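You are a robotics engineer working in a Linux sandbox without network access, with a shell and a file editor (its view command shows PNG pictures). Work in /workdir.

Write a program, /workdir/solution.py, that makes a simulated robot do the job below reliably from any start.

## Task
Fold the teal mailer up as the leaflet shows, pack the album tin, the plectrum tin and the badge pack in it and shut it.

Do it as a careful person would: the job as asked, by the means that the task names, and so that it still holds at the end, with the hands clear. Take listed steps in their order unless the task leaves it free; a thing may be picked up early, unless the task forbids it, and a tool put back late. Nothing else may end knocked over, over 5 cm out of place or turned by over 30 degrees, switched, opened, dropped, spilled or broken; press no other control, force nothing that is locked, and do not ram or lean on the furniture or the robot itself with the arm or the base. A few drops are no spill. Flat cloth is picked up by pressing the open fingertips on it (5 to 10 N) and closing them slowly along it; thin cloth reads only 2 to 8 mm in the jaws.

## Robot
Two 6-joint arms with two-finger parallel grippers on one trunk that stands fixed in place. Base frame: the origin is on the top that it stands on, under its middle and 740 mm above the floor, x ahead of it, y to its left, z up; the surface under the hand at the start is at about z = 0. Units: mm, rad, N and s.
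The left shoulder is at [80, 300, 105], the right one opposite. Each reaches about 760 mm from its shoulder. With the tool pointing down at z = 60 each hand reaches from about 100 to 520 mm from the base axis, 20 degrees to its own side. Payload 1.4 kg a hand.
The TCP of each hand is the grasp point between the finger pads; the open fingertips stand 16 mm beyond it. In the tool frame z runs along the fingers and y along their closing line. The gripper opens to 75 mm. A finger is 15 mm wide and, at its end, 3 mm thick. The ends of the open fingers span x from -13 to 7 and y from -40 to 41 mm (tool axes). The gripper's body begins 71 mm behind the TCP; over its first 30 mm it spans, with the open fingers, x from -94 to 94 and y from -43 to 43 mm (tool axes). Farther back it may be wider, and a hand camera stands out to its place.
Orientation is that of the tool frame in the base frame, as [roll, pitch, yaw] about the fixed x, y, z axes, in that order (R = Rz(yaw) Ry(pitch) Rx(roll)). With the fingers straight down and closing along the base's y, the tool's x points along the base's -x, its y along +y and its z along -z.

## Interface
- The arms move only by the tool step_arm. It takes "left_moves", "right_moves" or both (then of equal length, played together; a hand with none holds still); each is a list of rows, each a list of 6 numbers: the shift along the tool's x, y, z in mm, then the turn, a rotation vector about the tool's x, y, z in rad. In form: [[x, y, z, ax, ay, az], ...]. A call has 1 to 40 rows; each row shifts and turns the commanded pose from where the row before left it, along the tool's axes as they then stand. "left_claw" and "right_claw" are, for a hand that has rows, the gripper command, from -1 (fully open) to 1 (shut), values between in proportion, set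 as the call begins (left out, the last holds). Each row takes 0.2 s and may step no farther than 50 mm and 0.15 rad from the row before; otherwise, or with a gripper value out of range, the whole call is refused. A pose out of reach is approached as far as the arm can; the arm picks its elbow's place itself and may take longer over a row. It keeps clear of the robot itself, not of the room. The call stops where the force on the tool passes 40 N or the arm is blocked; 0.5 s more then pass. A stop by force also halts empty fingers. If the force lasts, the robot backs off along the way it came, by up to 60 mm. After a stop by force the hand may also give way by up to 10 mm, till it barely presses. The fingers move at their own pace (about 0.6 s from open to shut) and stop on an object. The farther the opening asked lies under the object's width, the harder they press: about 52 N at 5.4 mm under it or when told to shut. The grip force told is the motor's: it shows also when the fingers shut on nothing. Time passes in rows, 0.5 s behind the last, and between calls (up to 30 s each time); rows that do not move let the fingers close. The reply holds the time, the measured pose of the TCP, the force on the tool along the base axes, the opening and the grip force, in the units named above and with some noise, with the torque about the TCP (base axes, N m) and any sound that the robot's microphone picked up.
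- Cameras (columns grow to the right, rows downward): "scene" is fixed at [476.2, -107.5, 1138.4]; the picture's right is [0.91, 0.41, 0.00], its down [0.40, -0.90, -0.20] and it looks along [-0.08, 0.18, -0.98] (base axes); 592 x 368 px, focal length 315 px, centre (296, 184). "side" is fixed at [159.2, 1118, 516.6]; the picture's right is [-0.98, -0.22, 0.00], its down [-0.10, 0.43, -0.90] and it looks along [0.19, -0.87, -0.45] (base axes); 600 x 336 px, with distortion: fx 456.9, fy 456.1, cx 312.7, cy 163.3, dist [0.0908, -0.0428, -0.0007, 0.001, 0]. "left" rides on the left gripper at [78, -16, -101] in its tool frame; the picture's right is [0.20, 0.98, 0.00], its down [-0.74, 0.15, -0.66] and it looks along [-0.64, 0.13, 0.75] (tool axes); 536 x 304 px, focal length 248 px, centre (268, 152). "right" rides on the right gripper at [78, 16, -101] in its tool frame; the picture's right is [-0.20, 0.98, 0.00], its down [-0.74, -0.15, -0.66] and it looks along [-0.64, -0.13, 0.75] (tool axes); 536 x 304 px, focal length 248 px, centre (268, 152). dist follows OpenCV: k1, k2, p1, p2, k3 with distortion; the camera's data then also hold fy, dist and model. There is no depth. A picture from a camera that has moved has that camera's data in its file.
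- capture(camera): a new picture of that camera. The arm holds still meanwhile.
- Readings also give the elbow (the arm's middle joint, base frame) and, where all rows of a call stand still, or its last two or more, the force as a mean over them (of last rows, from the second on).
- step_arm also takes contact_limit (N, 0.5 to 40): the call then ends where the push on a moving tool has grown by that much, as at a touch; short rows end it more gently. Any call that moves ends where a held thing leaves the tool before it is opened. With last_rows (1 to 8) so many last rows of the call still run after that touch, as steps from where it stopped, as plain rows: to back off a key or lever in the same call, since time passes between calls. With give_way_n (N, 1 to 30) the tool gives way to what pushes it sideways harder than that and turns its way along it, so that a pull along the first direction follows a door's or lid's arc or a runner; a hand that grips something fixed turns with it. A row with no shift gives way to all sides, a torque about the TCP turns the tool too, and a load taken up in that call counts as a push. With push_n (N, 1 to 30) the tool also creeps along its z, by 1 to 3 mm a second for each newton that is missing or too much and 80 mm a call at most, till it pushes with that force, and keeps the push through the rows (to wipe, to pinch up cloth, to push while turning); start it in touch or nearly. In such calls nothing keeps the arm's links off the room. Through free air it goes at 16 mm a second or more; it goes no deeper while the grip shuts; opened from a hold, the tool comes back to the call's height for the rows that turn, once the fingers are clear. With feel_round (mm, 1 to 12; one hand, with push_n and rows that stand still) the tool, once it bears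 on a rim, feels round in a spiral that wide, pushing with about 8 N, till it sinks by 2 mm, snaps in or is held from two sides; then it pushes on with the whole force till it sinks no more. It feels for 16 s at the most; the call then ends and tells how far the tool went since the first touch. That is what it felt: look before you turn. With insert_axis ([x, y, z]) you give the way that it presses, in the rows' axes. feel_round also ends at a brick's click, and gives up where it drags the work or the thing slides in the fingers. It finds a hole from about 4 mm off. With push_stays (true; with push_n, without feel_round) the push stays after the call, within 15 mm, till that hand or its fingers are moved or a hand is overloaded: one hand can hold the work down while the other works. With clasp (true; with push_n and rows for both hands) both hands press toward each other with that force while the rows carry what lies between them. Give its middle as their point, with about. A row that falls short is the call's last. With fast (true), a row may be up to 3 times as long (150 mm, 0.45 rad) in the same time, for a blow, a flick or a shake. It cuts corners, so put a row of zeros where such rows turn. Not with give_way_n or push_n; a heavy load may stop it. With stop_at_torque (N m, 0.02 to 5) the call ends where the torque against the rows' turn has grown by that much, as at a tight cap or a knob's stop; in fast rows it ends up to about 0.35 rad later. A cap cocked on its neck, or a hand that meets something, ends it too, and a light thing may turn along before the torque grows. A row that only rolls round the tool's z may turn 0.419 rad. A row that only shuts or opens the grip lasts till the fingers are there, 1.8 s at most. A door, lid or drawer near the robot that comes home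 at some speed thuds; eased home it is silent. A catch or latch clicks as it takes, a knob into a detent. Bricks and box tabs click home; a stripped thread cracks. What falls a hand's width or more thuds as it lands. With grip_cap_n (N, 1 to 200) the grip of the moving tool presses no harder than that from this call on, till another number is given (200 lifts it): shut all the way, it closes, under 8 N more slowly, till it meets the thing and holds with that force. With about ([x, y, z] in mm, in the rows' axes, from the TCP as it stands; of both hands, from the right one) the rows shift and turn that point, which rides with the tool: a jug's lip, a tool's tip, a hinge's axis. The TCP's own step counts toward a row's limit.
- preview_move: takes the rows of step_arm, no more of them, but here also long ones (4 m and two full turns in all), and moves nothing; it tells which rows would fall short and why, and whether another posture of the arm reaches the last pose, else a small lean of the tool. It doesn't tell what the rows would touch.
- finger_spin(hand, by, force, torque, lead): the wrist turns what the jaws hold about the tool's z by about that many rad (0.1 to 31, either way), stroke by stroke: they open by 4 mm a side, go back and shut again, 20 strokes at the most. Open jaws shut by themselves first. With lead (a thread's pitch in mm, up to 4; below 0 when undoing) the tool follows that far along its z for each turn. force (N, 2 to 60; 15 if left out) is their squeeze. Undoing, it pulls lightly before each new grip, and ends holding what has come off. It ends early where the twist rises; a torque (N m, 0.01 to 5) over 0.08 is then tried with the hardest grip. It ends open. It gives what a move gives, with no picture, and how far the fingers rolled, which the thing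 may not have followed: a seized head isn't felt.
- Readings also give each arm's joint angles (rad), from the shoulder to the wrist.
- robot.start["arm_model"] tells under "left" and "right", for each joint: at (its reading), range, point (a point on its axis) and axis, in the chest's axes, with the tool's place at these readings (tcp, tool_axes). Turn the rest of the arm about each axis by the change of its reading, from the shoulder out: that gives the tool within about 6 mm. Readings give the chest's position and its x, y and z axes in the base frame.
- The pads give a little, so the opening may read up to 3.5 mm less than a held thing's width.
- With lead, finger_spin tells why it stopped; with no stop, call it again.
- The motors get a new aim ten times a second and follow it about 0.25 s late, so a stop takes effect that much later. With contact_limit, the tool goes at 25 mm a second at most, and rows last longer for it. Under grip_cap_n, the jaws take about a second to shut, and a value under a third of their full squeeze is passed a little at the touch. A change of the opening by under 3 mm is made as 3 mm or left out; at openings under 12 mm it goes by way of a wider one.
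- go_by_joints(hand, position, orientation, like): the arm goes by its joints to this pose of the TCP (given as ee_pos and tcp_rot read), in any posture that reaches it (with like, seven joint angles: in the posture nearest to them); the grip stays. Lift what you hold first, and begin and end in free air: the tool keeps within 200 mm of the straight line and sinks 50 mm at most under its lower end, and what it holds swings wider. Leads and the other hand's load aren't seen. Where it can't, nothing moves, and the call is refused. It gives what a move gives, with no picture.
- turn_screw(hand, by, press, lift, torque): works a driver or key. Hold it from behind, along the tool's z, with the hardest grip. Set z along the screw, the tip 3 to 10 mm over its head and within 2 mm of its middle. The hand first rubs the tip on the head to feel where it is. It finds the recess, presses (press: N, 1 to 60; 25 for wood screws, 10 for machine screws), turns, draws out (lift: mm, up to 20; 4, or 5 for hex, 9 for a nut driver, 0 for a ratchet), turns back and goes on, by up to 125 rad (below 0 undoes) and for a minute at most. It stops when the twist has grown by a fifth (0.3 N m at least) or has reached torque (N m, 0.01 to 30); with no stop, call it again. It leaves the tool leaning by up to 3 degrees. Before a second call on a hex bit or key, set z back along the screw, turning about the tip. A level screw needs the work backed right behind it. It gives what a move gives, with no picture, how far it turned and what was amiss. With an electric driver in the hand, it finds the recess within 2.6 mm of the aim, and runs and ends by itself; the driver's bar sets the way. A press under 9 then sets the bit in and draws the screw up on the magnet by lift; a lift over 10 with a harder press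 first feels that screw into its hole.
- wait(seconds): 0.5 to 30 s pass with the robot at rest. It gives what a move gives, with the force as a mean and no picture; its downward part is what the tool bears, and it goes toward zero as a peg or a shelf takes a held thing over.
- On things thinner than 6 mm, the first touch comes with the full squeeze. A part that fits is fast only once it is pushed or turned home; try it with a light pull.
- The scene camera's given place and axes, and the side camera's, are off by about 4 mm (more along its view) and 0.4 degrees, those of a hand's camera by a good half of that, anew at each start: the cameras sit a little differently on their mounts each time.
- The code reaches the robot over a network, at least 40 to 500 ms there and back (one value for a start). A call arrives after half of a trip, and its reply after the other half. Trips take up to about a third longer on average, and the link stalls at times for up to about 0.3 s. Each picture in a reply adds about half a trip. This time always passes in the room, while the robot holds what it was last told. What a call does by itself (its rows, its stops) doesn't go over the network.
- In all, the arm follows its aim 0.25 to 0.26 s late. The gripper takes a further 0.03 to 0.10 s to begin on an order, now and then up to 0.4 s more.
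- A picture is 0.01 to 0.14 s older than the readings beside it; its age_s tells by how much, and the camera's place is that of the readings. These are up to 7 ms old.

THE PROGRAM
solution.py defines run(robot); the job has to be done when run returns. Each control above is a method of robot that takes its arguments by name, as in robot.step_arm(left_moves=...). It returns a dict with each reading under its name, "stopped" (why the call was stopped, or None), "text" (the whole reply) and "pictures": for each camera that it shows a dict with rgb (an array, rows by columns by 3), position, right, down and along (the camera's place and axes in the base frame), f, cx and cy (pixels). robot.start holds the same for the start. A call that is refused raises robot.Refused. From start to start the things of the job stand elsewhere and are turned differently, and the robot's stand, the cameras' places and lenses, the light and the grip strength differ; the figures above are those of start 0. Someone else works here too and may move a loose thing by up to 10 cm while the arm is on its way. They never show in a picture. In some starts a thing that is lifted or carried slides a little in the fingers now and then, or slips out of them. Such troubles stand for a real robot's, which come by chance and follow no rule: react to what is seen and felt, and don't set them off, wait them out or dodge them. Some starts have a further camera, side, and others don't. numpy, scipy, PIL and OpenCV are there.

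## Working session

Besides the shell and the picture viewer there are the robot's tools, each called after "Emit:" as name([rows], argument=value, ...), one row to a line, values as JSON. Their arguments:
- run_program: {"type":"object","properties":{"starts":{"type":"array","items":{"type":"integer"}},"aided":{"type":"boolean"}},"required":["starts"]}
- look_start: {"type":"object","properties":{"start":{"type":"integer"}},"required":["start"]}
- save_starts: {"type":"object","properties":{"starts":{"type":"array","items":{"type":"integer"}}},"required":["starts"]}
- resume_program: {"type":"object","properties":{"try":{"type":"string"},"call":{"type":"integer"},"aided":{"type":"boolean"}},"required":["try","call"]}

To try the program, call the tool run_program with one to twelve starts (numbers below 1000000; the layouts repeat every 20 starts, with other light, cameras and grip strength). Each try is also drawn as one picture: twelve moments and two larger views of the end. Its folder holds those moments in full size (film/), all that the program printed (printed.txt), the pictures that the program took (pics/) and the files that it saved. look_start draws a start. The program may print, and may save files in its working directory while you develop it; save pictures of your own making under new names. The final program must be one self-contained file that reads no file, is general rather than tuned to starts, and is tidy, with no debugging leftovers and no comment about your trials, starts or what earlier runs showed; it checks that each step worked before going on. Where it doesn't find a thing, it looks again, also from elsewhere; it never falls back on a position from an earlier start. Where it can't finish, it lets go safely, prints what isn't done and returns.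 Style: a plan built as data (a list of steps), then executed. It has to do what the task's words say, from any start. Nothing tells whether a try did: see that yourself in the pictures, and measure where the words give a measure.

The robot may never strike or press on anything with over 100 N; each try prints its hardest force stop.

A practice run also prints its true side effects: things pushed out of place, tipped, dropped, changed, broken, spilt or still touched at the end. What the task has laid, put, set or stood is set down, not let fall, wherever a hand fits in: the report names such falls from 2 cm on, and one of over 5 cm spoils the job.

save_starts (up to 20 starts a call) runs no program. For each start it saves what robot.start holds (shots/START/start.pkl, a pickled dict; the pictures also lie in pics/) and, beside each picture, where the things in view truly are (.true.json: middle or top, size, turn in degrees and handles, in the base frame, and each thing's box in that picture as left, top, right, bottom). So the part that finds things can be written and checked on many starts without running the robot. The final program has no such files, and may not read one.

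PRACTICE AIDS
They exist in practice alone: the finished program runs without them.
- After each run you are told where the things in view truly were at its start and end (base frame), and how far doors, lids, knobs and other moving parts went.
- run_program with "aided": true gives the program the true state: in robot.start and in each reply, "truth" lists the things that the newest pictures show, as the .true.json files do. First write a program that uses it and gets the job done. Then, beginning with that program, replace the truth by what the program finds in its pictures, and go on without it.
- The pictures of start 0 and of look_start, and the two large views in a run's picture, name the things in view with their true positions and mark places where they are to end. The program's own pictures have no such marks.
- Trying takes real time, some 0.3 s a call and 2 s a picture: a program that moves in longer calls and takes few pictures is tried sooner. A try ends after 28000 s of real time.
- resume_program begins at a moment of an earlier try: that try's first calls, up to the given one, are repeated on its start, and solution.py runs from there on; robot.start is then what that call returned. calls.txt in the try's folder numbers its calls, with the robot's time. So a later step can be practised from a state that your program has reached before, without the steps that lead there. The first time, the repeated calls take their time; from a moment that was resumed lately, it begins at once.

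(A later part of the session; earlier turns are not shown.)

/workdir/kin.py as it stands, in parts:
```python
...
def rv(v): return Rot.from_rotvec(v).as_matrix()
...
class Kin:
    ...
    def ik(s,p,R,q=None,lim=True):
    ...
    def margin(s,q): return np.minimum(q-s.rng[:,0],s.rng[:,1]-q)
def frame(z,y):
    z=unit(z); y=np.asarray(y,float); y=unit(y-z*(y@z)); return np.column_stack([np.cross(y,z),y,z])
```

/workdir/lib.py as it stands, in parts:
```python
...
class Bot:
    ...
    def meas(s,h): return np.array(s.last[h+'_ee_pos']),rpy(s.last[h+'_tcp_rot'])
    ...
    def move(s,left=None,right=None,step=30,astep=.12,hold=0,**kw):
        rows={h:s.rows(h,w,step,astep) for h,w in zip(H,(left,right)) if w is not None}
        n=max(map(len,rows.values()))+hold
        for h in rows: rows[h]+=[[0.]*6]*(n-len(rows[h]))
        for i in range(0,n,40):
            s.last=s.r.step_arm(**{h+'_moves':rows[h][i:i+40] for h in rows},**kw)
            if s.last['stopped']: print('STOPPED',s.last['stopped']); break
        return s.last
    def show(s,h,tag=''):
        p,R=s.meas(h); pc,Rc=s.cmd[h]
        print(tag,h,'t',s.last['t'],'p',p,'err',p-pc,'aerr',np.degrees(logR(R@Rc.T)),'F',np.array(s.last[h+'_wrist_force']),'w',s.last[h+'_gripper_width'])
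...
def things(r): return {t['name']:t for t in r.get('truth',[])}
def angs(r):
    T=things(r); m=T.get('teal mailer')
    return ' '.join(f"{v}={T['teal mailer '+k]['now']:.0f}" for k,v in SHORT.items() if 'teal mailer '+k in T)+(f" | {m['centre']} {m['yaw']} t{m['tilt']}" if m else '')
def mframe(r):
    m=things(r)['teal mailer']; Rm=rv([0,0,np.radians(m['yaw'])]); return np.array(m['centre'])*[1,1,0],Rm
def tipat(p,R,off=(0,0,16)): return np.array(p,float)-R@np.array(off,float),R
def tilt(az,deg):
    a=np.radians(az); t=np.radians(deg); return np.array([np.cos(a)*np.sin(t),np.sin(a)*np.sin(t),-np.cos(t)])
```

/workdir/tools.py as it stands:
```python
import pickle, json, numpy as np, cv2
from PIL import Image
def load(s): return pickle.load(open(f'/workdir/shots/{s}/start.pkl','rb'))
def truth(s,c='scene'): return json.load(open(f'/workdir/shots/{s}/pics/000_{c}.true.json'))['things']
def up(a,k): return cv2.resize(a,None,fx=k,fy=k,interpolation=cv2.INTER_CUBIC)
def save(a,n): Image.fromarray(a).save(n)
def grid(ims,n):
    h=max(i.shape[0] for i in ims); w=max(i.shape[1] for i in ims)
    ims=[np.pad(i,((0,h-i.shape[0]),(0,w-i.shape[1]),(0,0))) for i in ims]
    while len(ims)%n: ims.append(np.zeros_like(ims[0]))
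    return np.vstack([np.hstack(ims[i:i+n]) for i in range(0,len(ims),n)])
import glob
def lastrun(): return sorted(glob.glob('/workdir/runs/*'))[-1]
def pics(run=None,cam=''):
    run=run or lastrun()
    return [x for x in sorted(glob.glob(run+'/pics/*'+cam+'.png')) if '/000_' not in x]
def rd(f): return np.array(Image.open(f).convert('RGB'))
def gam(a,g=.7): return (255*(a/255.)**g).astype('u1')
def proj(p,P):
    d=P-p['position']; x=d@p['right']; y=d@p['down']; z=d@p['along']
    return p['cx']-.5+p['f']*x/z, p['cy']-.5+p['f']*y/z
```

Emit:
run_program(starts=[5], aided=true)

```text
start 5: the program ran to its end; ended at 108 s after 28 calls; force stops 0; side effects: mo box is still touched; picture: runs/008_start5/film.png
truly, at the start (base frame, mm): teal mailer middle [342.0, 38.0, 2.0], turned -79.0 degrees; album tin middle [323.0, -285.0, 8.0], turned -149.0 degrees; teal mailer inside top [346.0, 39.0, 3.0], turned -79.0 degrees; plectrum tin middle [446.0, -351.0, 8.0], turned 43.0 degrees; badge pack middle [560.0, -186.0, 8.0], turned -127.0 degrees; teal mailer left inner wall middle [300.0, 248.0, 2.0], turned to 0.0 degrees (shut 90.0, open 0.0); teal mailer left back ear middle [410.0, 176.0, 2.0], turned to 0.0 degrees (shut 90.0, open 0.0); teal mailer left wall top middle [308.0, 210.0, 2.0], turned to 0.0 degrees (shut 90.0, open 0.0); teal mailer right inner wall middle [385.0, -172.0, 2.0], turned to 0.0 degrees (shut 90.0, open 0.0); teal mailer left outer wall middle [315.0, 171.0, 2.0], turned to -0.0 degrees (shut 90.0, open 0.0); teal mailer left lid wing middle [505.0, 188.0, 2.0], turned to 0.0 degrees (shut 90.0, open 0.0); teal mailer right wall top middle [377.0, -133.0, 2.0], turned to 0.0 degrees (shut 90.0, open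 0.0); teal mailer right outer wall middle [369.0, -94.0, 2.0], turned to -0.0 degrees (shut 90.0, open 0.0); teal mailer left front ear middle [226.0, 139.0, 2.0], turned to -0.0 degrees (shut 90.0, open 0.0); teal mailer right front ear middle [274.0, -99.0, 2.0], turned to -0.0 degrees (shut 90.0, open 0.0); teal mailer back wall middle [436.0, 57.0, 2.0], turned to -0.0 degrees (shut 90.0, open 0.0)
truly, at the end (base frame, mm): teal mailer middle [348.0, 35.0, 2.0], turned -76.0 degrees; album tin middle [323.0, -285.0, 8.0], turned -149.0 degrees; teal mailer inside top [352.0, 36.0, 3.0], turned -76.0 degrees; plectrum tin middle [446.0, -351.0, 8.0], turned 43.0 degrees; badge pack middle [560.0, -186.0, 8.0], turned -127.0 degrees; teal mailer left back ear middle [409.0, 176.0, 2.0], turned to 0.0 degrees (shut 90.0, open 0.0); teal mailer front wall middle [256.0, 11.0, 2.0], turned to -0.0 degrees (shut 90.0, open 0.0); teal mailer left outer wall middle [315.0, 166.0, 2.0], turned to 0.0 degrees (shut 90.0, open 0.0); teal mailer right front ear middle [288.0, -106.0, 2.0], turned to -0.0 degrees (shut 90.0, open 0.0); teal mailer back wall middle [441.0, 59.0, 2.0], turned to 0.0 degrees (shut 90.0, open 0.0); teal mailer left wall top middle [305.0, 205.0, 2.0], turned to -0.0 degrees (shut 90.0, open 0.0); teal mailer left lid wing middle [503.0, 193.0, 2.0], turned to 0.0 degrees (shut 90.0, open 0.0); teal mailer left inner wall middle [295.0, 243.0, 2.0], turned to -0.0 degrees (shut 90.0, open 0.0); teal mailer left front ear middle [227.0, 129.0, 2.0], turned to 0.0 degrees (shut 90.0, open 0.0); teal mailer right outer wall middle [382.0, -96.0, 2.0], turned to -0.0 degrees (shut 90.0, open 0.0); teal mailer lid middle [532.0, 83.0, 2.0], turned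 to -0.0 degrees (shut 90.0, open 0.0)
truly, parts that move: teal mailer left inner wall turns from 90 (shut) to 0 (open) degrees: 0 at the start, 0 to 0 on the way, -0 at the end; teal mailer left back ear turns from 90 (shut) to 0 (open) degrees: 0 at the start, 0 to 0 on the way, 0 at the end; teal mailer left wall top turns from 90 (shut) to 0 (open) degrees: 0 at the start, 0 to 0 on the way, -0 at the end; teal mailer right inner wall turns from 90 (shut) to 0 (open) degrees: 0 at the start, 0 to 0 on the way, -0 at the end; teal mailer left outer wall turns from 90 (shut) to 0 (open) degrees: -0 at the start, -0 to -0 on the way, 0 at the end; teal mailer left lid wing turns from 90 (shut) to 0 (open) degrees: 0 at the start, 0 to 0 on the way, 0 at the end; teal mailer right wall top turns from 90 (shut) to 0 (open) degrees: 0 at the start, 0 to 0 on the way, -0 at the end; teal mailer right outer wall turns from 90 (shut) to 0 (open) degrees: -0 at the start, -0 to -0 on the way, -0 at the end
 left t 5.7 p [376.  124.2  17.9] err [ 2.1  2.2 17.4] aerr [ 0.4 -0.4  0.6] F [ 2.5  1.6 11.4] w 0.0
 tip [  59.4 -146.     3.6] tilt 16.9 F [-0.4 -0.1  6.2] [-0.0, -0.0] 
 tip [  60.  -144.8    3.5] tilt 15.4 F [ 2.  -7.2  6.2] [-0.0, -0.0] 
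 tip [  59.6 -128.5    2.9] tilt 13.5 F [ 4.4 -9.4  6.9] [-0.0, -0.0] 
 tip [  64.7 -119.7    5.3] tilt 14.5 F [ 2.1 -3.9  0.6] [-0.0, 0.0] 
 tip [  58.8 -111.7   13.4] tilt 16.4 F [ 0.9 -0.6  0. ] [-0.0, 0.0] 
 tip [  58.7 -110.4   23.1] tilt 16.0 F [-0.4  0.5 -2.5] [-0.0, 0.0] 
 tip [  58.3 -103.6   34.8] tilt 16.3 F [ 0.  -0.5 -1.9] [-0.0, 0.0] 
 tip [ 57.3 -91.4  49.3] tilt 16.9 F [ 0.7 -1.  -1. ] [-0.0, 0.0] 
 tip [ 58.3 -77.7  54.5] tilt 17.5 F [ 2.9 -2.4 -0.8] [-0.0, 0.0] 
 tip [ 60.  -63.6  56. ] tilt 17.7 F [ 4.7 -5.2 -0.9] [-0.0, 0.0] 
90 tip [ 60.6 -61.   55. ] tilt 17.7 F [ 1.6 -3.  -1.6] [-0.0, 0.0] 
rel tip [  63.1 -112.8   17.1] tilt 16.1 F [-2.2  2.1  0.3] [-0.0, 0.0] 
wait tip [  63.1 -112.8   17.1] tilt 16.1 F [-1.6  2.4  0.1] [-0.0, 0.0] 
110 tip [ 61.7 -41.5  54.3] tilt 17.8 F [ 2.1 -2.1 -1.5] [-0.0, 0.0] 
rel tip [  60.2 -111.9   18.5] tilt 16.2 F [-1.8  0.9 -0.2] [-0.0, 0.0] 
wait tip [  60.2 -111.9   18.5] tilt 16.2 F [-1.4  1.6  0.1] [-0.0, 0.0] 
130 tip [ 63.6 -27.7  43.4] tilt 17.2 F [ 1.3 -3.7  0. ] [-0.0, 0.0] 
rel tip [  62.3 -112.7   17.9] tilt 16.2 F [-0.7  1.5  1.6] [-0.0, 0.0] 
wait tip [  62.3 -112.7   17.9] tilt 16.2 F [-2.   1.6  0.3] [-0.0, 0.0] 
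150 tip [ 64.3 -16.8  29.2] tilt 17.2 F [ 2.2 -3.1 -0.3] [-0.0, 0.0] 
rel tip [  60.7 -112.5   17.2] tilt 16.2 F [-2.4  2.   1. ] [-0.0, 0.0] 
wait tip [  60.7 -112.5   17.2] tilt 16.2 F [-1.8  2.2  0.7] [-0.0, 0.0] 
wait tip [  60.7 -112.5   17.2] tilt 16.2 F [-0.4  0.7  0.8] [-0.0, -0.0]
```

```bash
cd /workdir
cat > solution.py <<'E'
import sys,os,time
sys.path.insert(0,'/workdir')
from lib import *
def run(robot):
    b=Bot(robot); c,M=mframe(robot.start); W=lambda *p: c+M@np.array(p,float)
    def A(r):
        T=things(r); return [T.get('teal mailer '+k,{}).get('now') for k in ('front wall','right front ear')],T['teal mailer']['centre'][:2],T['teal mailer']['yaw']
    RL=frame(M@tilt(-60,15),M@[0,1,0]*1); 
    if RL[1,0]<0: RL=RL@rv([0,0,np.pi])
    b.move(left=[tipat(W(20,50,60),RL),tipat(W(20,50,20),RL)],left_claw=1)
    b.move(left=[tipat(W(20,50,-32),RL)],step=6); b.show('left')
    for claw,al in [(1,14),(.4,12)]:
        RR=frame(M@tilt(90,al),M@[0,1,0]); 
        if RR[1,0]>0: RR=RR@rv([0,0,np.pi])
        off=(0,-np.sign(RR[:,1]@M[:,1])*(1-claw)*37.5/2,16)
        T=lambda y,z: tipat(W(30,y,z),RR,off)
        P=lambda r,a: T(-59-r*np.cos(np.radians(a)),r*np.sin(np.radians(a)))
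        def log(r,tag=''):
            p,R=b.meas('right'); t=M.T@(p+R@off-c); z=M.T@R[:,2]
            print(tag,'tip',t,'tilt %.1f'%np.degrees(np.arctan2(z[1],-z[2])),'F',M.T@np.array(r['right_wrist_force']),*A(r),r['text'].split('\n')[-1][:80] if 'short' in r['text'] else '')
        b.move(right=[T(-146,60),T(-146,15)],right_claw=claw)
        robot.capture(camera='scene')
        log(b.move(right=[T(-146,-2)],step=5,hold=1))
        log(b.move(right=[T(-112,1)],step=6,hold=1)); robot.capture(camera='right')
        for y,z in [(-112,12),(-112,20),(-108,32),(-100,44),(-88,52),(-75,55)]:
            log(b.move(right=[T(y,z)],step=4))
        if A(b.last)[0][0]>20: break
    else: return
    for a in [90,110,130,150]:
        log(b.move(right=[P(55,x) for x in range(80,a+1,10)],step=8,hold=1),a)
        log(b.move(right=[P(55,x) for x in range(a,19,-10)],step=12,hold=1),'rel')
        log(robot.wait(seconds=3),'wait')
    log(robot.wait(seconds=20),'wait')
E
```

```text
(no output)
```

Emit:
run_program(starts=[5], aided=true)

```text
start 5: the program ran to its end; ended at 38 s after 24 calls; force stops 0; side effects: none; picture: runs/009_start5/film.png
truly, at the start (base frame, mm): teal mailer middle [342.0, 38.0, 2.0], turned -79.0 degrees; album tin middle [323.0, -285.0, 8.0], turned -149.0 degrees; teal mailer inside top [346.0, 39.0, 3.0], turned -79.0 degrees; plectrum tin middle [446.0, -351.0, 8.0], turned 43.0 degrees; badge pack middle [560.0, -186.0, 8.0], turned -127.0 degrees; teal mailer left inner wall middle [300.0, 248.0, 2.0], turned to 0.0 degrees (shut 90.0, open 0.0); teal mailer left back ear middle [410.0, 176.0, 2.0], turned to 0.0 degrees (shut 90.0, open 0.0); teal mailer left wall top middle [308.0, 210.0, 2.0], turned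 to 0.0 degrees (shut 90.0, open 0.0); teal mailer right inner wall middle [385.0, -172.0, 2.0], turned to 0.0 degrees (shut 90.0, open 0.0); teal mailer left outer wall middle [315.0, 171.0, 2.0], turned to -0.0 degrees (shut 90.0, open 0.0); teal mailer left lid wing middle [505.0, 188.0, 2.0], turned to 0.0 degrees (shut 90.0, open 0.0); teal mailer right wall top middle [377.0, -133.0, 2.0], turned to 0.0 degrees (shut 90.0, open 0.0); teal mailer right outer wall middle [369.0, -94.0, 2.0], turned to -0.0 degrees (shut 90.0, open 0.0); teal mailer left front ear middle [226.0, 139.0, 2.0], turned to -0.0 degrees (shut 90.0, open 0.0); teal mailer right front ear middle [274.0, -99.0, 2.0], turned to -0.0 degrees (shut 90.0, open 0.0); teal mailer back wall middle [436.0, 57.0, 2.0], turned to -0.0 degrees (shut 90.0, open 0.0)
truly, at the end (base frame, mm): teal mailer middle [350.0, 39.0, 2.0], turned -78.0 degrees; album tin middle [323.0, -285.0, 8.0], turned -149.0 degrees; teal mailer inside top [354.0, 40.0, 3.0], turned -78.0 degrees; plectrum tin middle [446.0, -351.0, 8.0], turned 43.0 degrees; badge pack middle [560.0, -186.0, 8.0], turned -127.0 degrees; teal mailer back wall middle [444.0, 59.0, 2.0], turned to 0.0 degrees (shut 90.0, open 0.0); teal mailer front wall middle [257.0, 19.0, 2.0], turned to 0.0 degrees (shut 90.0, open 0.0); teal mailer right front ear middle [284.0, -99.0, 2.0], turned to 0.0 degrees (shut 90.0, open 0.0); teal mailer right back ear middle [468.0, -60.0, 2.0], turned to 0.0 degrees (shut 90.0, open 0.0); teal mailer left back ear middle [417.0, 178.0, 2.0], turned to 0.0 degrees (shut 90.0, open 0.0); teal mailer right outer wall middle [379.0, -93.0, 2.0], turned to 0.0 degrees (shut 90.0, open 0.0); teal mailer lid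 middle [536.0, 79.0, 2.0], turned to 0.0 degrees (shut 90.0, open 0.0); teal mailer left outer wall middle [322.0, 171.0, 2.0], turned to -0.0 degrees (shut 90.0, open 0.0); teal mailer left front ear middle [233.0, 138.0, 2.0], turned to 0.0 degrees (shut 90.0, open 0.0); teal mailer right wall top middle [387.0, -132.0, 2.0], turned to -0.0 degrees (shut 90.0, open 0.0); teal mailer right lid wing middle [560.0, -32.0, 2.0], turned to 0.0 degrees (shut 90.0, open 0.0)
truly, parts that move: teal mailer left inner wall turns from 90 (shut) to 0 (open) degrees: 0 at the start, 0 to 0 on the way, 0 at the end; teal mailer left back ear turns from 90 (shut) to 0 (open) degrees: 0 at the start, 0 to 0 on the way, 0 at the end; teal mailer left wall top turns from 90 (shut) to 0 (open) degrees: 0 at the start, 0 to 0 on the way, 0 at the end; teal mailer right inner wall turns from 90 (shut) to 0 (open) degrees: 0 at the start, 0 to 0 on the way, 0 at the end; teal mailer left outer wall turns from 90 (shut) to 0 (open) degrees: -0 at the start, -0 to -0 on the way, -0 at the end; teal mailer left lid wing turns from 90 (shut) to 0 (open) degrees: 0 at the start, 0 to 0 on the way, 0 at the end; teal mailer right wall top turns from 90 (shut) to 0 (open) degrees: 0 at the start, 0 to 0 on the way, -0 at the end; teal mailer right outer wall turns from 90 (shut) to 0 (open) degrees: -0 at the start, -0 to -0 on the way, 0 at the end
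 left t 5.7 p [397.9  45.6  26.9] err [-0.1 15.  43.4] aerr [ 1.2 -0.5  3.9] F [ 2.  -1.8  1.5] w 0.0
 tip [  28.4 -146.5    4.5] tilt 13.7 F [0.4 0.  4.6] [0.0, -0.0] [342.0, 38.0] -79.0 
 tip [  32.8 -121.8    4.5] tilt 12.4 F [ 2.8 -2.6  0.8] [-0.0, -0.0] [349.0, 39.0] -78.0 
 tip [  27.5 -115.5   11.2] tilt 13.4 F [ 1.7 -1.7 -0.6] [0.0, 0.0] [350.0, 39.0] -78.0 
 tip [  28.3 -114.4   16.3] tilt 13.2 F [ 1.9 -1.6 -2.2] [0.0, 0.0] [350.0, 39.0] -78.0 
 tip [  28.2 -113.3   24.5] tilt 12.9 F [ 0.2 -0.7 -2.1] [0.0, 0.0] [350.0, 39.0] -78.0 
 tip [  28.1 -104.4   38.8] tilt 13.1 F [ 1.2 -1.1 -2.9] [0.0, 0.0] [350.0, 39.0] -78.0 
 tip [ 28.  -95.   46.6] tilt 13.6 F [ 1.5 -1.4 -1.1] [0.0, 0.0] [350.0, 39.0] -78.0 chest axes: [[1.0, 0.0, 0.0], [0.0, 1.0, 0.0], [0.0, 0.0, 1.0]]
 tip [ 28.  -94.9  46.7] tilt 13.6 F [ 1.4 -1.8 -1.2] [0.0, 0.0] [350.0, 39.0] -78.0 chest axes: [[1.0, 0.0, 0.0], [0.0, 1.0, 0.0], [0.0, 0.0, 1.0]]
 tip [  30.1 -163.3    4.4] tilt 12.4 F [-0.5 -1.2  7.4] [0.0, 0.0] [350.0, 39.0] -78.0 
 tip [  31.1 -156.3    3.8] tilt 7.0 F [ 1.5 -7.3  7.6] [0.0, 0.0] [350.0, 39.0] -78.0 
 tip [  32.9 -137.1    9.1] tilt 10.9 F [ 3.6 -3.   0.1] [0.0, 0.0] [350.0, 39.0] -78.0 
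 tip [  27.3 -132.7   14.5] tilt 11.5 F [ 1.4 -1.2 -0.2] [0.0, 0.0] [350.0, 39.0] -78.0 
 tip [  28.4 -128.8   23.5] tilt 11.3 F [ 1.4 -1.6 -1.6] [0.0, 0.0] [350.0, 39.0] -78.0 
 tip [  29.3 -119.9   36. ] tilt 11.4 F [ 2.2 -1.9 -2.3] [0.0, 0.0] [350.0, 39.0] -78.0 
 tip [  29.  -107.6   46.8] tilt 12.0 F [ 5.8 -4.3 -1.6] [0.0, 0.0] [350.0, 39.0] -78.0 
 tip [  29.1 -107.5   46.9] tilt 12.0 F [ 2.4 -3.1 -1. ] [0.0, 0.0] [350.0, 39.0] -78.0 chest axes: [[1.0, 0.0, 0.0], [0.0, 1.0, 0.0], [0.0, 0.0, 1.0]]
```

```bash
cd /workdir; python3 - <<'E'
s=open('lib.py').read()
s=s.replace("""            if s.last['stopped']: print('STOPPED',s.last['stopped']); break
""","""            ex=[l for l in s.last['text'].split('\\n') if not l.startswith(('t:','left_','right_','chest','left joints','right joints'))]
            if ex: print('NOTE',ex)
            if s.last['stopped']: print('STOPPED',s.last['stopped']); break
""")
s=s.replace("""        rows={h:s.rows""","""        for h,w in zip(H,(left,right)):
            if w is not None:
                q,e=s.kin[h].ik(np.array(w[-1][0],float),w[-1][1],s.q(h))
                if e>1: print('IK',h,'%.0f'%e,w[-1][0],s.kin[h].margin(q))
        rows={h:s.rows""")
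open('lib.py','w').write(s)
E
cat > solution.py <<'E'
import sys,os,time
sys.path.insert(0,'/workdir')
from lib import *
def run(robot):
    b=Bot(robot); c,M=mframe(robot.start); W=lambda *p: c+M@np.array(p,float)
    def A(r):
        T=things(r); return [T.get('teal mailer '+k,{}).get('now') for k in ('right lid wing','lid','back wall')],T['teal mailer']['centre'][:2],T['teal mailer']['yaw']
    RL=frame(M@tilt(45,15),[1,1,0]); 
    b.move(left=[tipat(W(-70,198,60),RL),tipat(W(-70,198,20),RL)],left_claw=1)
    b.move(left=[tipat(W(-70,198,-30),RL)],step=6); b.show('left')
    for claw,al in [(1,15),(.4,12)]:
        RR=frame(M@tilt(180,al),[0,1,0]); 
        off=(0,np.sign(RR[:,1]@M[:,0])*(1-claw)*37.5/2,16)
        T=lambda x,z: tipat(W(x,198,z),RR,off)
        P=lambda r,a: T(87+r*np.cos(np.radians(a)),r*np.sin(np.radians(a)))
        def log(r,tag=''):
            p,R=b.meas('right'); t=M.T@(p+R@off-c); z=M.T@R[:,2]
            print(tag,'tip',t,'tilt %.1f'%np.degrees(np.arctan2(-z[0],-z[2])),'F',M.T@np.array(r['right_wrist_force']),*A(r))
        b.move(right=[T(165,60),T(165,15)],right_claw=claw)
        robot.capture(camera='right')
        log(b.move(right=[T(165,-4)],step=5,hold=1))
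        log(b.move(right=[T(126,-1)],step=6,hold=1)); robot.capture(camera='right')
        for y,z in [(126,10),(126,18),(124,28),(118,38),(110,46),(100,48)]:
            log(b.move(right=[T(y,z)],step=4))
        if A(b.last)[0][0]>20: break
    else: return
    for a in [90,110,130,150]:
        log(b.move(right=[P(48,x) for x in range(80,a+1,10)],step=8,hold=1),a)
        log(b.move(right=[P(48,x) for x in range(a,19,-10)],step=12,hold=1),'rel')
        log(robot.wait(seconds=3),'wait')
    log(robot.wait(seconds=20),'wait')
E
```

```text
(no output)
```

Emit:
run_program(starts=[0], aided=true)

```text
start 0: the program ran to its end; ended at 30 s after 24 calls; force stops 0; side effects: mo box lid is still touched; picture: runs/010_start0/film.png
truly, at the start (base frame, mm): teal mailer middle [213.0, 84.0, 2.0], turned -88.0 degrees; album tin middle [390.0, -226.0, 8.0], turned -145.0 degrees; teal mailer inside top [217.0, 84.0, 3.0], turned -88.0 degrees; plectrum tin middle [542.0, -287.0, 8.0], turned -101.0 degrees; badge pack middle [487.0, -135.0, 8.0], turned 1.0 degrees; teal mailer left lid wing middle [398.0, 205.0, 2.0], turned to 0.0 degrees (shut 90.0, open 0.0); teal mailer left back ear middle [302.0, 209.0, 2.0], turned to 0.0 degrees (shut 90.0, open 0.0); teal mailer left inner wall middle [205.0, 298.0, 2.0], turned to 0.0 degrees (shut 90.0, open 0.0); teal mailer left wall top middle [206.0, 259.0, 2.0], turned to 0.0 degrees (shut 90.0, open 0.0); teal mailer lid middle [402.0, 91.0, 2.0], turned to -0.0 degrees (shut 90.0, open 0.0); teal mailer left outer wall middle [208.0, 219.0, 2.0], turned to -0.0 degrees (shut 90.0, open 0.0); teal mailer tuck flap middle [492.0, 94.0, 2.0], turned to -0.0 degrees (shut 90.0,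 open 0.0); teal mailer back wall middle [308.0, 87.0, 2.0], turned to -0.0 degrees (shut 90.0, open 0.0); teal mailer right inner wall middle [220.0, -130.0, 2.0], turned to 0.0 degrees (shut 90.0, open 0.0); teal mailer right lid wing middle [406.0, -23.0, 2.0], turned to 0.0 degrees (shut 90.0, open 0.0); teal mailer right wall top middle [219.0, -91.0, 2.0], turned to 0.0 degrees (shut 90.0, open 0.0)
truly, at the end (base frame, mm): teal mailer middle [213.0, 84.0, 2.0], turned -88.0 degrees; album tin middle [390.0, -226.0, 8.0], turned -145.0 degrees; teal mailer inside top [217.0, 84.0, 3.0], turned -88.0 degrees; plectrum tin middle [542.0, -287.0, 8.0], turned -101.0 degrees; badge pack middle [487.0, -135.0, 8.0], turned 1.0 degrees; teal mailer left lid wing middle [398.0, 205.0, 2.0], turned to 0.2 degrees (shut 90.0, open 0.0); teal mailer right lid wing middle [406.0, -23.0, 2.0], turned to -0.0 degrees (shut 90.0, open 0.0); teal mailer lid middle [402.0, 91.0, 2.0], turned to 0.0 degrees (shut 90.0, open 0.0); teal mailer left back ear middle [302.0, 209.0, 2.0], turned to 0.1 degrees (shut 90.0, open 0.0); teal mailer tuck flap middle [492.0, 94.0, 2.0], turned to 0.1 degrees (shut 90.0, open 0.0); teal mailer right back ear middle [311.0, -34.0, 2.0], turned to -0.0 degrees (shut 90.0, open 0.0); teal mailer back wall middle [308.0, 87.0, 2.0], turned to -0.0 degrees (shut 90.0, open 0.0); teal mailer left outer wall middle [208.0, 219.0, 2.0], turned to 0.0 degrees (shut 90.0, open 0.0); teal mailer right outer wall middle [218.0, -51.0, 2.0], turned to -0.0 degrees (shut 90.0, open 0.0); teal mailer left wall top middle [206.0, 259.0, 2.0], turned to -0.0 degrees (shut 90.0, open 0.0); teal mailer right wall top middle [219.0, -91.0, 2.0], turned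 to -0.0 degrees (shut 90.0, open 0.0)
truly, parts that move: teal mailer left lid wing turns from 90 (shut) to 0 (open) degrees: 0 at the start, 0 to 0.2 on the way, 0.2 at the end; teal mailer left back ear turns from 90 (shut) to 0 (open) degrees: 0 at the start, 0 to 0.1 on the way, 0.1 at the end; teal mailer left inner wall turns from 90 (shut) to 0 (open) degrees: 0 at the start, 0 to 0 on the way, -0 at the end; teal mailer left wall top turns from 90 (shut) to 0 (open) degrees: 0 at the start, 0 to 0 on the way, -0 at the end; teal mailer lid turns from 90 (shut) to 0 (open) degrees: -0 at the start, -0 to -0 on the way, 0 at the end; teal mailer left outer wall turns from 90 (shut) to 0 (open) degrees: -0 at the start, -0 to 0.1 on the way, 0 at the end; teal mailer tuck flap turns from 90 (shut) to 0 (open) degrees: -0 at the start, -0 to 0.1 on the way, 0.1 at the end; teal mailer back wall turns from 90 (shut) to 0 (open) degrees: -0 at the start, -0 to -0 on the way, -0 at the end
 left t 4.7 p [407.3 164.5  19.8] err [ 1.9  0.8 34.3] aerr [ 0.  -1.   0.8] F [-0.2 -0.1 20.4] w 0.0
 tip [165.4 199.8   3.1] tilt 14.9 F [ 0.1 -0.3  1.2] [-0.0, 0.0, -0.0] [213.0, 84.0] -88.0
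 tip [150.2 197.6   0. ] tilt 11.3 F [ 8.5 -4.1 -0.5] [-0.0, 0.0, -0.0] [213.0, 84.0] -88.0
 tip [150.  197.5   4.2] tilt 11.0 F [ 7.  -4.1 -0.8] [3.3, 0.0, -0.0] [213.0, 84.0] -88.0
 tip [130.8 195.9  14.7] tilt 13.7 F [ 0.   0.  -0.1] [1.0, 0.0, -0.0] [213.0, 84.0] -88.0
 tip [127.5 200.2  23.3] tilt 14.1 F [ 1.5 -2.1 -1.2] [1.0, 0.0, -0.0] [213.0, 84.0] -88.0
 tip [121.6 199.4  35.3] tilt 14.3 F [ 2.7 -3.9 -2.3] [1.0, 0.0, -0.0] [213.0, 84.0] -88.0
 tip [113.2 200.6  48. ] tilt 14.7 F [ 5.1 -9.9 -2.7] [1.0, 0.0, -0.0] [213.0, 84.0] -88.0
 tip [103.1 200.8  51.2] tilt 14.8 F [ 3.5 -5.2 -0.3] [1.0, 0.0, -0.0] [213.0, 84.0] -88.0
 tip [161.7 197.2   2.6] tilt 12.3 F [-1.2  1.2  1.1] [1.0, 0.0, -0.0] [213.0, 84.0] -88.0
 tip [148.7 197.6   0.9] tilt 8.6 F [ 7.8 -4.4  0.3] [0.3, 0.0, -0.0] [213.0, 84.0] -88.0
 tip [148.7 197.6   8. ] tilt 8.4 F [ 6.9 -4.8 -1.3] [6.6, 0.0, -0.0] [213.0, 84.0] -88.0
 tip [137.6 195.4  17.2] tilt 9.9 F [ 1.9 -4.4 -1.7] [-0.0, 0.0, -0.0] [213.0, 84.0] -88.0
 tip [129.3 200.6  26.6] tilt 11.0 F [ 1.5 -1.4 -0.7] [-0.0, 0.0, -0.0] [213.0, 84.0] -88.0
 tip [122.7 201.1  39.5] tilt 11.4 F [ 3.9 -5.  -1.4] [-0.0, 0.0, -0.0] [213.0, 84.0] -88.0
 tip [114.1 201.7  48.1] tilt 11.6 F [ 0.9  0.1 -0.1] [-0.0, 0.0, -0.0] [213.0, 84.0] -88.0
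 tip [103.3 201.8  51.7] tilt 11.7 F [ 3.5 -4.8 -1.5] [-0.0, 0.0, -0.0] [213.0, 84.0] -88.0
```

```bash
cd /workdir; cat > solution.py <<'E'
import sys,os,time
sys.path.insert(0,'/workdir')
from lib import *
def run(robot):
    b=Bot(robot); c,M=mframe(robot.start); W=lambda *p: c+M@np.array(p,float)
    A=lambda r: things(r)['teal mailer right lid wing']['now']
    RL=frame(M@tilt(45,15),[1,1,0]); 
    b.move(left=[tipat(W(-70,198,60),RL),tipat(W(-70,198,20),RL)],left_claw=1)
    b.move(left=[tipat(W(-70,198,-34),RL)],step=6); b.show('left')
    for claw,al,far,side in [(-1,10,122,0),(-1,8,135,0),(-1,13,110,0),(1,5,122,0),(1,0,122,0),(1,9,122,0),(1,5,122,1),(1,-3,122,1)]:
        RR=frame(M@tilt(180,al),[0,1,0]); 
        off=(0,np.sign(RR[:,1]@M[:,0])*(1-claw)*37.5/2,16)
        if side: RR=frame(M@tilt(180,al),[-1,0,0]); off=(-7,0,16)
        T=lambda x,z: tipat(W(x,198,z),RR,off)
        def log(r,tag=''):
            p,R=b.meas('right'); t=M.T@(p+R@off-c); z=M.T@R[:,2]
            return f"[{t[0]:.0f},{t[2]:.1f} t{np.degrees(np.arctan2(-z[0],-z[2])):.0f} F{(M.T@np.array(r['right_wrist_force']))[[0,2]]} {A(r)}]"
        b.move(right=[T(158,60),T(158,15)],right_claw=claw)
        b.move(right=[T(158,-8)],step=5,hold=1); o=[log(b.last)]
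        b.move(right=[T(far,-6),T(far,0)],step=6,hold=1); o.append(log(b.last))
        for dx,z in [(0,7),(0,12),(0,17),(1,22),(3,28),(6,34)]:
            b.move(right=[T(far-dx,z)],step=3); o.append(log(b.last) if z<13 else str(A(b.last)))
        b.move(right=[T(165,45)],hold=1); o.append('rel %.1f'%A(b.last))
        print(claw,al,far,side,*o)
        if A(b.last)>1:
            b.move(right=[T(135,70),T(135,-3)],step=10); b.move(right=[T(135,40)])
E
```

```text
(no output)
```

Emit:
run_program(starts=[0], aided=true)

```text
start 0: the program ran to its end; ended at 136 s after 94 calls; force stops 0; side effects: mo box lid is still touched; picture: runs/011_start0/film.png
truly, at the start (base frame, mm): teal mailer middle [213.0, 84.0, 2.0], turned -88.0 degrees; album tin middle [390.0, -226.0, 8.0], turned -145.0 degrees; teal mailer inside top [217.0, 84.0, 3.0], turned -88.0 degrees; plectrum tin middle [542.0, -287.0, 8.0], turned -101.0 degrees; badge pack middle [487.0, -135.0, 8.0], turned 1.0 degrees; teal mailer left lid wing middle [398.0, 205.0, 2.0], turned to 0.0 degrees (shut 90.0, open 0.0); teal mailer left back ear middle [302.0, 209.0, 2.0], turned to 0.0 degrees (shut 90.0, open 0.0); teal mailer left inner wall middle [205.0, 298.0, 2.0], turned to 0.0 degrees (shut 90.0, open 0.0); teal mailer left wall top middle [206.0, 259.0, 2.0], turned to 0.0 degrees (shut 90.0, open 0.0); teal mailer lid middle [402.0, 91.0, 2.0], turned to -0.0 degrees (shut 90.0, open 0.0); teal mailer left outer wall middle [208.0, 219.0, 2.0], turned to -0.0 degrees (shut 90.0, open 0.0); teal mailer tuck flap middle [492.0, 94.0, 2.0], turned to -0.0 degrees (shut 90.0, open 0.0); teal mailer back wall middle [308.0, 87.0, 2.0], turned to -0.0 degrees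 (shut 90.0, open 0.0); teal mailer right inner wall middle [220.0, -130.0, 2.0], turned to 0.0 degrees (shut 90.0, open 0.0); teal mailer right lid wing middle [406.0, -23.0, 2.0], turned to 0.0 degrees (shut 90.0, open 0.0); teal mailer right wall top middle [219.0, -91.0, 2.0], turned to 0.0 degrees (shut 90.0, open 0.0)
truly, at the end (base frame, mm): teal mailer middle [214.0, 84.0, 2.0], turned -88.0 degrees; album tin middle [390.0, -226.0, 8.0], turned -145.0 degrees; teal mailer inside top [218.0, 84.0, 3.0], turned -88.0 degrees; plectrum tin middle [542.0, -287.0, 8.0], turned -101.0 degrees; badge pack middle [487.0, -135.0, 8.0], turned 1.0 degrees; teal mailer left lid wing middle [399.0, 205.0, 2.0], turned to 0.3 degrees (shut 90.0, open 0.0); teal mailer right lid wing middle [407.0, -23.0, 6.0], turned to 10.1 degrees (shut 90.0, open 0.0); teal mailer lid middle [403.0, 91.0, 2.0], turned to 0.0 degrees (shut 90.0, open 0.0); teal mailer left back ear middle [303.0, 209.0, 2.0], turned to 0.2 degrees (shut 90.0, open 0.0); teal mailer right back ear middle [312.0, -34.0, 2.0], turned to -0.0 degrees (shut 90.0, open 0.0); teal mailer tuck flap middle [493.0, 94.0, 2.0], turned to 0.1 degrees (shut 90.0, open 0.0); teal mailer back wall middle [309.0, 87.0, 2.0], turned to -0.0 degrees (shut 90.0, open 0.0); teal mailer left outer wall middle [209.0, 219.0, 2.0], turned to 0.0 degrees (shut 90.0, open 0.0); teal mailer right outer wall middle [219.0, -51.0, 2.0], turned to -0.0 degrees (shut 90.0, open 0.0); teal mailer right wall top middle [220.0, -91.0, 2.0], turned to -0.0 degrees (shut 90.0, open 0.0); teal mailer right inner wall middle [221.0, -130.0, 2.0], turned to -0.0 degrees (shut 90.0, open 0.0)
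truly, parts that move: teal mailer left lid wing turns from 90 (shut) to 0 (open) degrees: 0 at the start, 0 to 0.3 on the way, 0.3 at the end; teal mailer left back ear turns from 90 (shut) to 0 (open) degrees: 0 at the start, 0 to 0.2 on the way, 0.2 at the end; teal mailer left inner wall turns from 90 (shut) to 0 (open) degrees: 0 at the start, 0 to 0 on the way, -0 at the end; teal mailer left wall top turns from 90 (shut) to 0 (open) degrees: 0 at the start, 0 to 0 on the way, -0 at the end; teal mailer lid turns from 90 (shut) to 0 (open) degrees: -0 at the start, -0 to -0 on the way, 0 at the end; teal mailer left outer wall turns from 90 (shut) to 0 (open) degrees: -0 at the start, -0 to 0.1 on the way, 0 at the end; teal mailer tuck flap turns from 90 (shut) to 0 (open) degrees: -0 at the start, -0 to 0.1 on the way, 0.1 at the end; teal mailer back wall turns from 90 (shut) to 0 (open) degrees: -0 at the start, -0 to -0 on the way, -0 at the end
 left t 4.7 p [406.4 164.9  19.7] err [ 1.   1.2 38.2] aerr [-0.3 -1.5  0.7] F [ 0.   0.9 21.7] w 0.0
-1 10 122 0 [159,1.3 t10 F[-0.1  3.5] -0.0] [149,2.7 t6 F[ 9.4 -1.9] 0.6] [149,5.5 t6 F[ 7.6 -2.1] 2.5] [148,9.5 t6 F[ 7.7 -2.4] 6.4] 11.0 -0.0 -0.0 -0.0 rel -0.0
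-1 8 135 0 [159,1.5 t9 F[-0.   4.6] -0.0] [150,3.5 t6 F[ 6.7 -1.3] 1.4] [150,7.4 t6 F[ 4.8 -2. ] 4.6] [143,13.7 t7 F[ 2.8 -1.8] 0.5] 0.5 0.5 0.5 0.5 rel 0.5
-1 13 110 0 [158,1.1 t12 F[-4.1  6.5] 0.5] [148,2.2 t7 F[11.3 -0.9] 0.5] [148,6.5 t6 F[10.4 -1.6] 4.2] [148,10.9 t6 F[10.  -3.1] 8.2] 11.3 17.5 25.8 7.4 rel 7.4
1 5 122 0 [156,-0.0 t6 F[0.6 2.5] 6.2] [151,2.0 t1 F[ 8.6 -0.2] 6.9] [151,5.3 t1 F[ 7.8 -1. ] 9.5] [150,9.9 t1 F[ 8.8 -1.6] 13.8] 18.5 23.1 30.3 37.5 rel 14.4
1 0 122 0 [156,0.4 t1 F[-1.1  3.3] 10.5] [152,3.4 t-4 F[8.7 0.7] 12.0] [151,10.2 t-4 F[ 8.5 -1.4] 18.4] [149,14.6 t-4 F[ 8.8 -0.3] 22.6] 27.2 32.4 37.0 45.6 rel 19.1
1 9 122 0 [159,-0.1 t9 F[-0.6  4. ] 9.9] [150,2.4 t5 F[9.1 1. ] 11.5] [149,7.0 t5 F[ 7.9 -1.2] 15.6] [148,11.8 t5 F[7.3 1. ] 19.9] 22.4 26.6 36.4 43.7 rel 17.3
1 5 122 1 [159,2.7 t5 F[-2.6  5.7] 12.0] [158,5.3 t-1 F[9.6 0.9] 12.7] [156,11.8 t-0 F[9.2 1. ] 18.8] [155,14.4 t-0 F[8.3 0.1] 21.0] 25.8 30.4 39.4 47.4 rel 20.3
1 -3 122 1 [159,2.2 t-2 F[-3.4  6.4] 7.0] [157,6.3 t-8 F[10.4  0.2] 8.8] [155,14.3 t-8 F[5.3 1.7] 15.9] [155,17.1 t-8 F[11.3 -0.9] 18.8] 20.9 26.0 37.9 44.0 rel 16.8
```

```bash
cd /workdir; cat > solution.py <<'E'
import sys,os,time
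sys.path.insert(0,'/workdir')
from lib import *
def run(robot):
    b=Bot(robot); c,M=mframe(robot.start); W=lambda *p: c+M@np.array(p,float)
    A=lambda r: things(r)['teal mailer right lid wing']['now']
    RL=frame(M@tilt(45,15),[1,1,0]); 
    b.move(left=[tipat(W(-70,198,60),RL),tipat(W(-70,198,20),RL)],left_claw=1)
    b.move(left=[tipat(W(-70,198,-34),RL)],step=6); b.show('left')
    for claw,al,far,side in [(1,6,112,0),(1,10,112,0),(-1,13,105,0),(-1,13,105,0)]:
        RR=frame(M@tilt(180,al),[0,1,0]); 
        off=(0,np.sign(RR[:,1]@M[:,0])*(1-claw)*37.5/2,16)
        T=lambda x,z: tipat(W(x,198,z),RR,off)
        def log(r,tag=''):
            p,R=b.meas('right'); t=M.T@(p+R@off-c); z=M.T@R[:,2]
            return f"[{t[0]:.0f},{t[2]:.1f} t{np.degrees(np.arctan2(-z[0],-z[2])):.0f} F{(M.T@np.array(r['right_wrist_force']))[[0,2]]} {A(r)}]"
        b.move(right=[T(158,60),T(158,15)],right_claw=claw)
        b.move(right=[T(158,-8)],step=5,hold=1); o=[log(b.last)]
        b.move(right=[T(far,-8)],step=6,hold=1); o.append(log(b.last))
        for dx,z in [(0,0),(0,7),(0,12),(0,17),(1,22),(3,28),(6,34),(12,42)]:
            b.move(right=[T(far-dx,z)],step=3); o.append(log(b.last) if z<13 else str(A(b.last)))
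        b.move(right=[T(165,45)],hold=1); o.append('rel %.1f'%A(b.last))
        print(claw,al,far,side,*o)
        if A(b.last)>10: break
    RR=frame(M@tilt(180,20),[0,1,0]); off=(0,0,16)
    P=lambda r,a: T(87+r*np.cos(np.radians(a)),r*np.sin(np.radians(a)))
    b.move(right=[T(170,50),T(170,3)],right_claw=1); b.move(right=[T(125,3),T(118,30)],step=6)
    for a,r in [(80,50),(90,25),(100,50),(115,50),(130,50),(145,50),(160,50)]:
        b.move(right=[P(r,x) for x in range(50,a+1,10)]+[P(r,a)],step=8,hold=1); o=[log(b.last)]
        b.move(right=[P(r,x) for x in range(a,29,-10)],step=12,hold=1); o.append(log(b.last))
        o.append(A(robot.wait(seconds=3))); print(a,r,*o)
    print(A(robot.wait(seconds=10)),A(robot.wait(seconds=30)),A(robot.wait(seconds=30)))
    print(angs(robot.capture(camera='right')))
E
```

```text
(no output)
```

Emit:
run_program(starts=[0], aided=true)

```text
start 0: the program ran to its end; ended at 186 s after 53 calls; force stops 0; side effects: mo box lid is still touched; picture: runs/012_start0/film.png
truly, at the start (base frame, mm): teal mailer middle [213.0, 84.0, 2.0], turned -88.0 degrees; album tin middle [390.0, -226.0, 8.0], turned -145.0 degrees; teal mailer inside top [217.0, 84.0, 3.0], turned -88.0 degrees; plectrum tin middle [542.0, -287.0, 8.0], turned -101.0 degrees; badge pack middle [487.0, -135.0, 8.0], turned 1.0 degrees; teal mailer left lid wing middle [398.0, 205.0, 2.0], turned to 0.0 degrees (shut 90.0, open 0.0); teal mailer left back ear middle [302.0, 209.0, 2.0], turned to 0.0 degrees (shut 90.0, open 0.0); teal mailer left inner wall middle [205.0, 298.0, 2.0], turned to 0.0 degrees (shut 90.0, open 0.0); teal mailer left wall top middle [206.0, 259.0, 2.0], turned to 0.0 degrees (shut 90.0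, open 0.0); teal mailer lid middle [402.0, 91.0, 2.0], turned to -0.0 degrees (shut 90.0, open 0.0); teal mailer left outer wall middle [208.0, 219.0, 2.0], turned to -0.0 degrees (shut 90.0, open 0.0); teal mailer tuck flap middle [492.0, 94.0, 2.0], turned to -0.0 degrees (shut 90.0, open 0.0); teal mailer back wall middle [308.0, 87.0, 2.0], turned to -0.0 degrees (shut 90.0, open 0.0); teal mailer right inner wall middle [220.0, -130.0, 2.0], turned to 0.0 degrees (shut 90.0, open 0.0); teal mailer right lid wing middle [406.0, -23.0, 2.0], turned to 0.0 degrees (shut 90.0, open 0.0); teal mailer right wall top middle [219.0, -91.0, 2.0], turned to 0.0 degrees (shut 90.0, open 0.0)
truly, at the end (base frame, mm): teal mailer middle [214.0, 84.0, 2.0], turned -88.0 degrees; album tin middle [390.0, -226.0, 8.0], turned -145.0 degrees; teal mailer inside top [218.0, 84.0, 3.0], turned -88.0 degrees; plectrum tin middle [542.0, -287.0, 8.0], turned -101.0 degrees; badge pack middle [487.0, -135.0, 8.0], turned 1.0 degrees; teal mailer left lid wing middle [399.0, 205.0, 2.0], turned to 0.6 degrees (shut 90.0, open 0.0); teal mailer right lid wing middle [406.0, -1.0, 28.0], turned to 80.7 degrees (shut 90.0, open 0.0); teal mailer lid middle [403.0, 91.0, 2.0], turned to 0.0 degrees (shut 90.0, open 0.0); teal mailer right back ear middle [312.0, -34.0, 2.0], turned to -0.0 degrees (shut 90.0, open 0.0); teal mailer left back ear middle [304.0, 209.0, 2.0], turned to 0.6 degrees (shut 90.0, open 0.0); teal mailer tuck flap middle [493.0, 94.0, 2.0], turned to 0.1 degrees (shut 90.0, open 0.0); teal mailer back wall middle [309.0, 87.0, 2.0], turned to -0.0 degrees (shut 90.0, open 0.0); teal mailer right outer wall middle [218.0, -51.0, 2.0], turned to -0.1 degrees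 (shut 90.0, open 0.0); teal mailer right wall top middle [220.0, -91.0, 2.0], turned to -0.0 degrees (shut 90.0, open 0.0); teal mailer left outer wall middle [209.0, 219.0, 2.0], turned to 0.3 degrees (shut 90.0, open 0.0); teal mailer right inner wall middle [221.0, -130.0, 2.0], turned to -0.0 degrees (shut 90.0, open 0.0)
truly, parts that move: teal mailer left lid wing turns from 90 (shut) to 0 (open) degrees: 0 at the start, 0 to 0.6 on the way, 0.6 at the end; teal mailer left back ear turns from 90 (shut) to 0 (open) degrees: 0 at the start, 0 to 0.6 on the way, 0.6 at the end; teal mailer left inner wall turns from 90 (shut) to 0 (open) degrees: 0 at the start, 0 to 0 on the way, -0 at the end; teal mailer left wall top turns from 90 (shut) to 0 (open) degrees: 0 at the start, 0 to 0 on the way, -0 at the end; teal mailer lid turns from 90 (shut) to 0 (open) degrees: -0 at the start, -0 to -0 on the way, 0 at the end; teal mailer left outer wall turns from 90 (shut) to 0 (open) degrees: -0 at the start, -0 to 0.5 on the way, 0.3 at the end; teal mailer tuck flap turns from 90 (shut) to 0 (open) degrees: -0 at the start, -0 to 0.1 on the way, 0.1 at the end; teal mailer back wall turns from 90 (shut) to 0 (open) degrees: -0 at the start, -0.1 to -0 on the way, -0 at the end
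 left t 4.7 p [406.5 163.7  19.6] err [ 1.1  0.  38.1] aerr [-0.1 -1.4  0.7] F [-0.7  0.2 22.1] w 0.0
1 6 112 0 [160,0.3 t6 F[-0.1  2.8] -0.0] [150,1.1 t0 F[10.1  2. ] -0.1] [150,1.6 t-0 F[10.1 -0.5] -0.0] [150,6.8 t-0 F[10.5 -1. ] 4.7] [150,9.9 t-0 F[ 9.3 -1. ] 7.3] 11.3 17.3 4.9 4.9 4.9 rel 4.9
1 10 112 0 [157,-0.4 t10 F[-0.  4.] 4.9] [150,0.4 t4 F[9.9 3.7] 4.7] [150,0.9 t4 F[ 9.9 -0.7] 4.8] [150,5.7 t4 F[12.2  0.1] 9.1] [149,10.5 t4 F[11.1 -0.9] 13.4] 17.2 21.8 30.1 36.5 55.3 rel 24.4
80 50 [104,48.7 t19 F[ 4.1 -1.7] 73.3] [134,19.6 t18 F[-3.   0.1] 42.1] 42.0
90 25 [95,28.7 t19 F[ 4.1 -0.9] 80.0] [110,11.4 t19 F[-0.9  1.4] 67.7] 67.5
100 50 [86,51.3 t19 F[ 4.  -1.9] 93.3] [132,19.3 t19 F[-2.2  0.1] 47.6] 47.6
115 50 [73,49.7 t20 F[ 4.5 -1.1] 107.2] [128,22.3 t19 F[-2.5  0.3] 54.9] 54.9
130 50 [63,45.1 t20 F[ 4.1 -0.5] 119.9] [131,17.3 t19 F[-2.2  0.3] 63.3] 63.3
145 50 [52,36.3 t20 F[4.4 0.9] 135.8] [129,21.1 t19 F[-2.2  0.3] 72.3] 72.3
160 50 [46,29.9 t20 F[1.4 2. ] 146.6] [131,17.6 t19 F[-1.8 -0.1] 80.7] 80.7
80.7 80.7 80.7
B=-0 Lid=0 T=0 lBE=1 lO=0 lWg=1 rBE=-0 rI=-0 rO=-0 rW=-0 rWg=81 | [214.0, 84.0, 2.0] -88.0 t0
```

```bash
cd /workdir
python3 -c "
from tools import *
ims=[]
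for s in [0,3,7,10,13,16,18,19]:
    p=load(s)['pictures']['scene']
    Y,X=np.meshgrid(np.arange(500,-600,-2.5),np.arange(850,-200,-2.5))
    u,v=proj(p,np.stack([X,Y,0*X],-1))
    im=cv2.remap(p['rgb'],u.astype('f4'),v.astype('f4'),cv2.INTER_CUBIC)
    for x in range(-100,900,100): im[int((850-x)/2.5),::3]=(255,0,0) if x else (0,0,255)
    for y in range(-500,500,100): im[::3,int((500-y)/2.5)]=(255,0,0) if y else (0,0,255)
    ims.append(im)
save(grid(ims,4),'tmp/a.png')
for s in range(20):
    print(s,{tuple(t['centre']) for c in ['scene','left','right','side'] for t in truth(s,c) if t['name']=='mailer leaflet'},end='; ')
"
```

```text
0 set(); 1 set(); 2 set(); 3 {(629.0, 455.0, 133.0)}; 4 {(629.0, 505.0, 133.0)}; 5 set(); 6 set(); 7 set(); 8 set(); 9 {(629.0, 505.0, 133.0)}; 10 {(629.0, 455.0, 133.0)}; 11 {(629.0, 455.0, 133.0)}; 12 {(629.0, 405.0, 133.0)}; 13 set(); 14 {(579.0, 455.0, 133.0)}; 15 set(); 16 set(); 17 set(); 18 set(); 19 {(629.0, 505.0, 133.0)}; 
```

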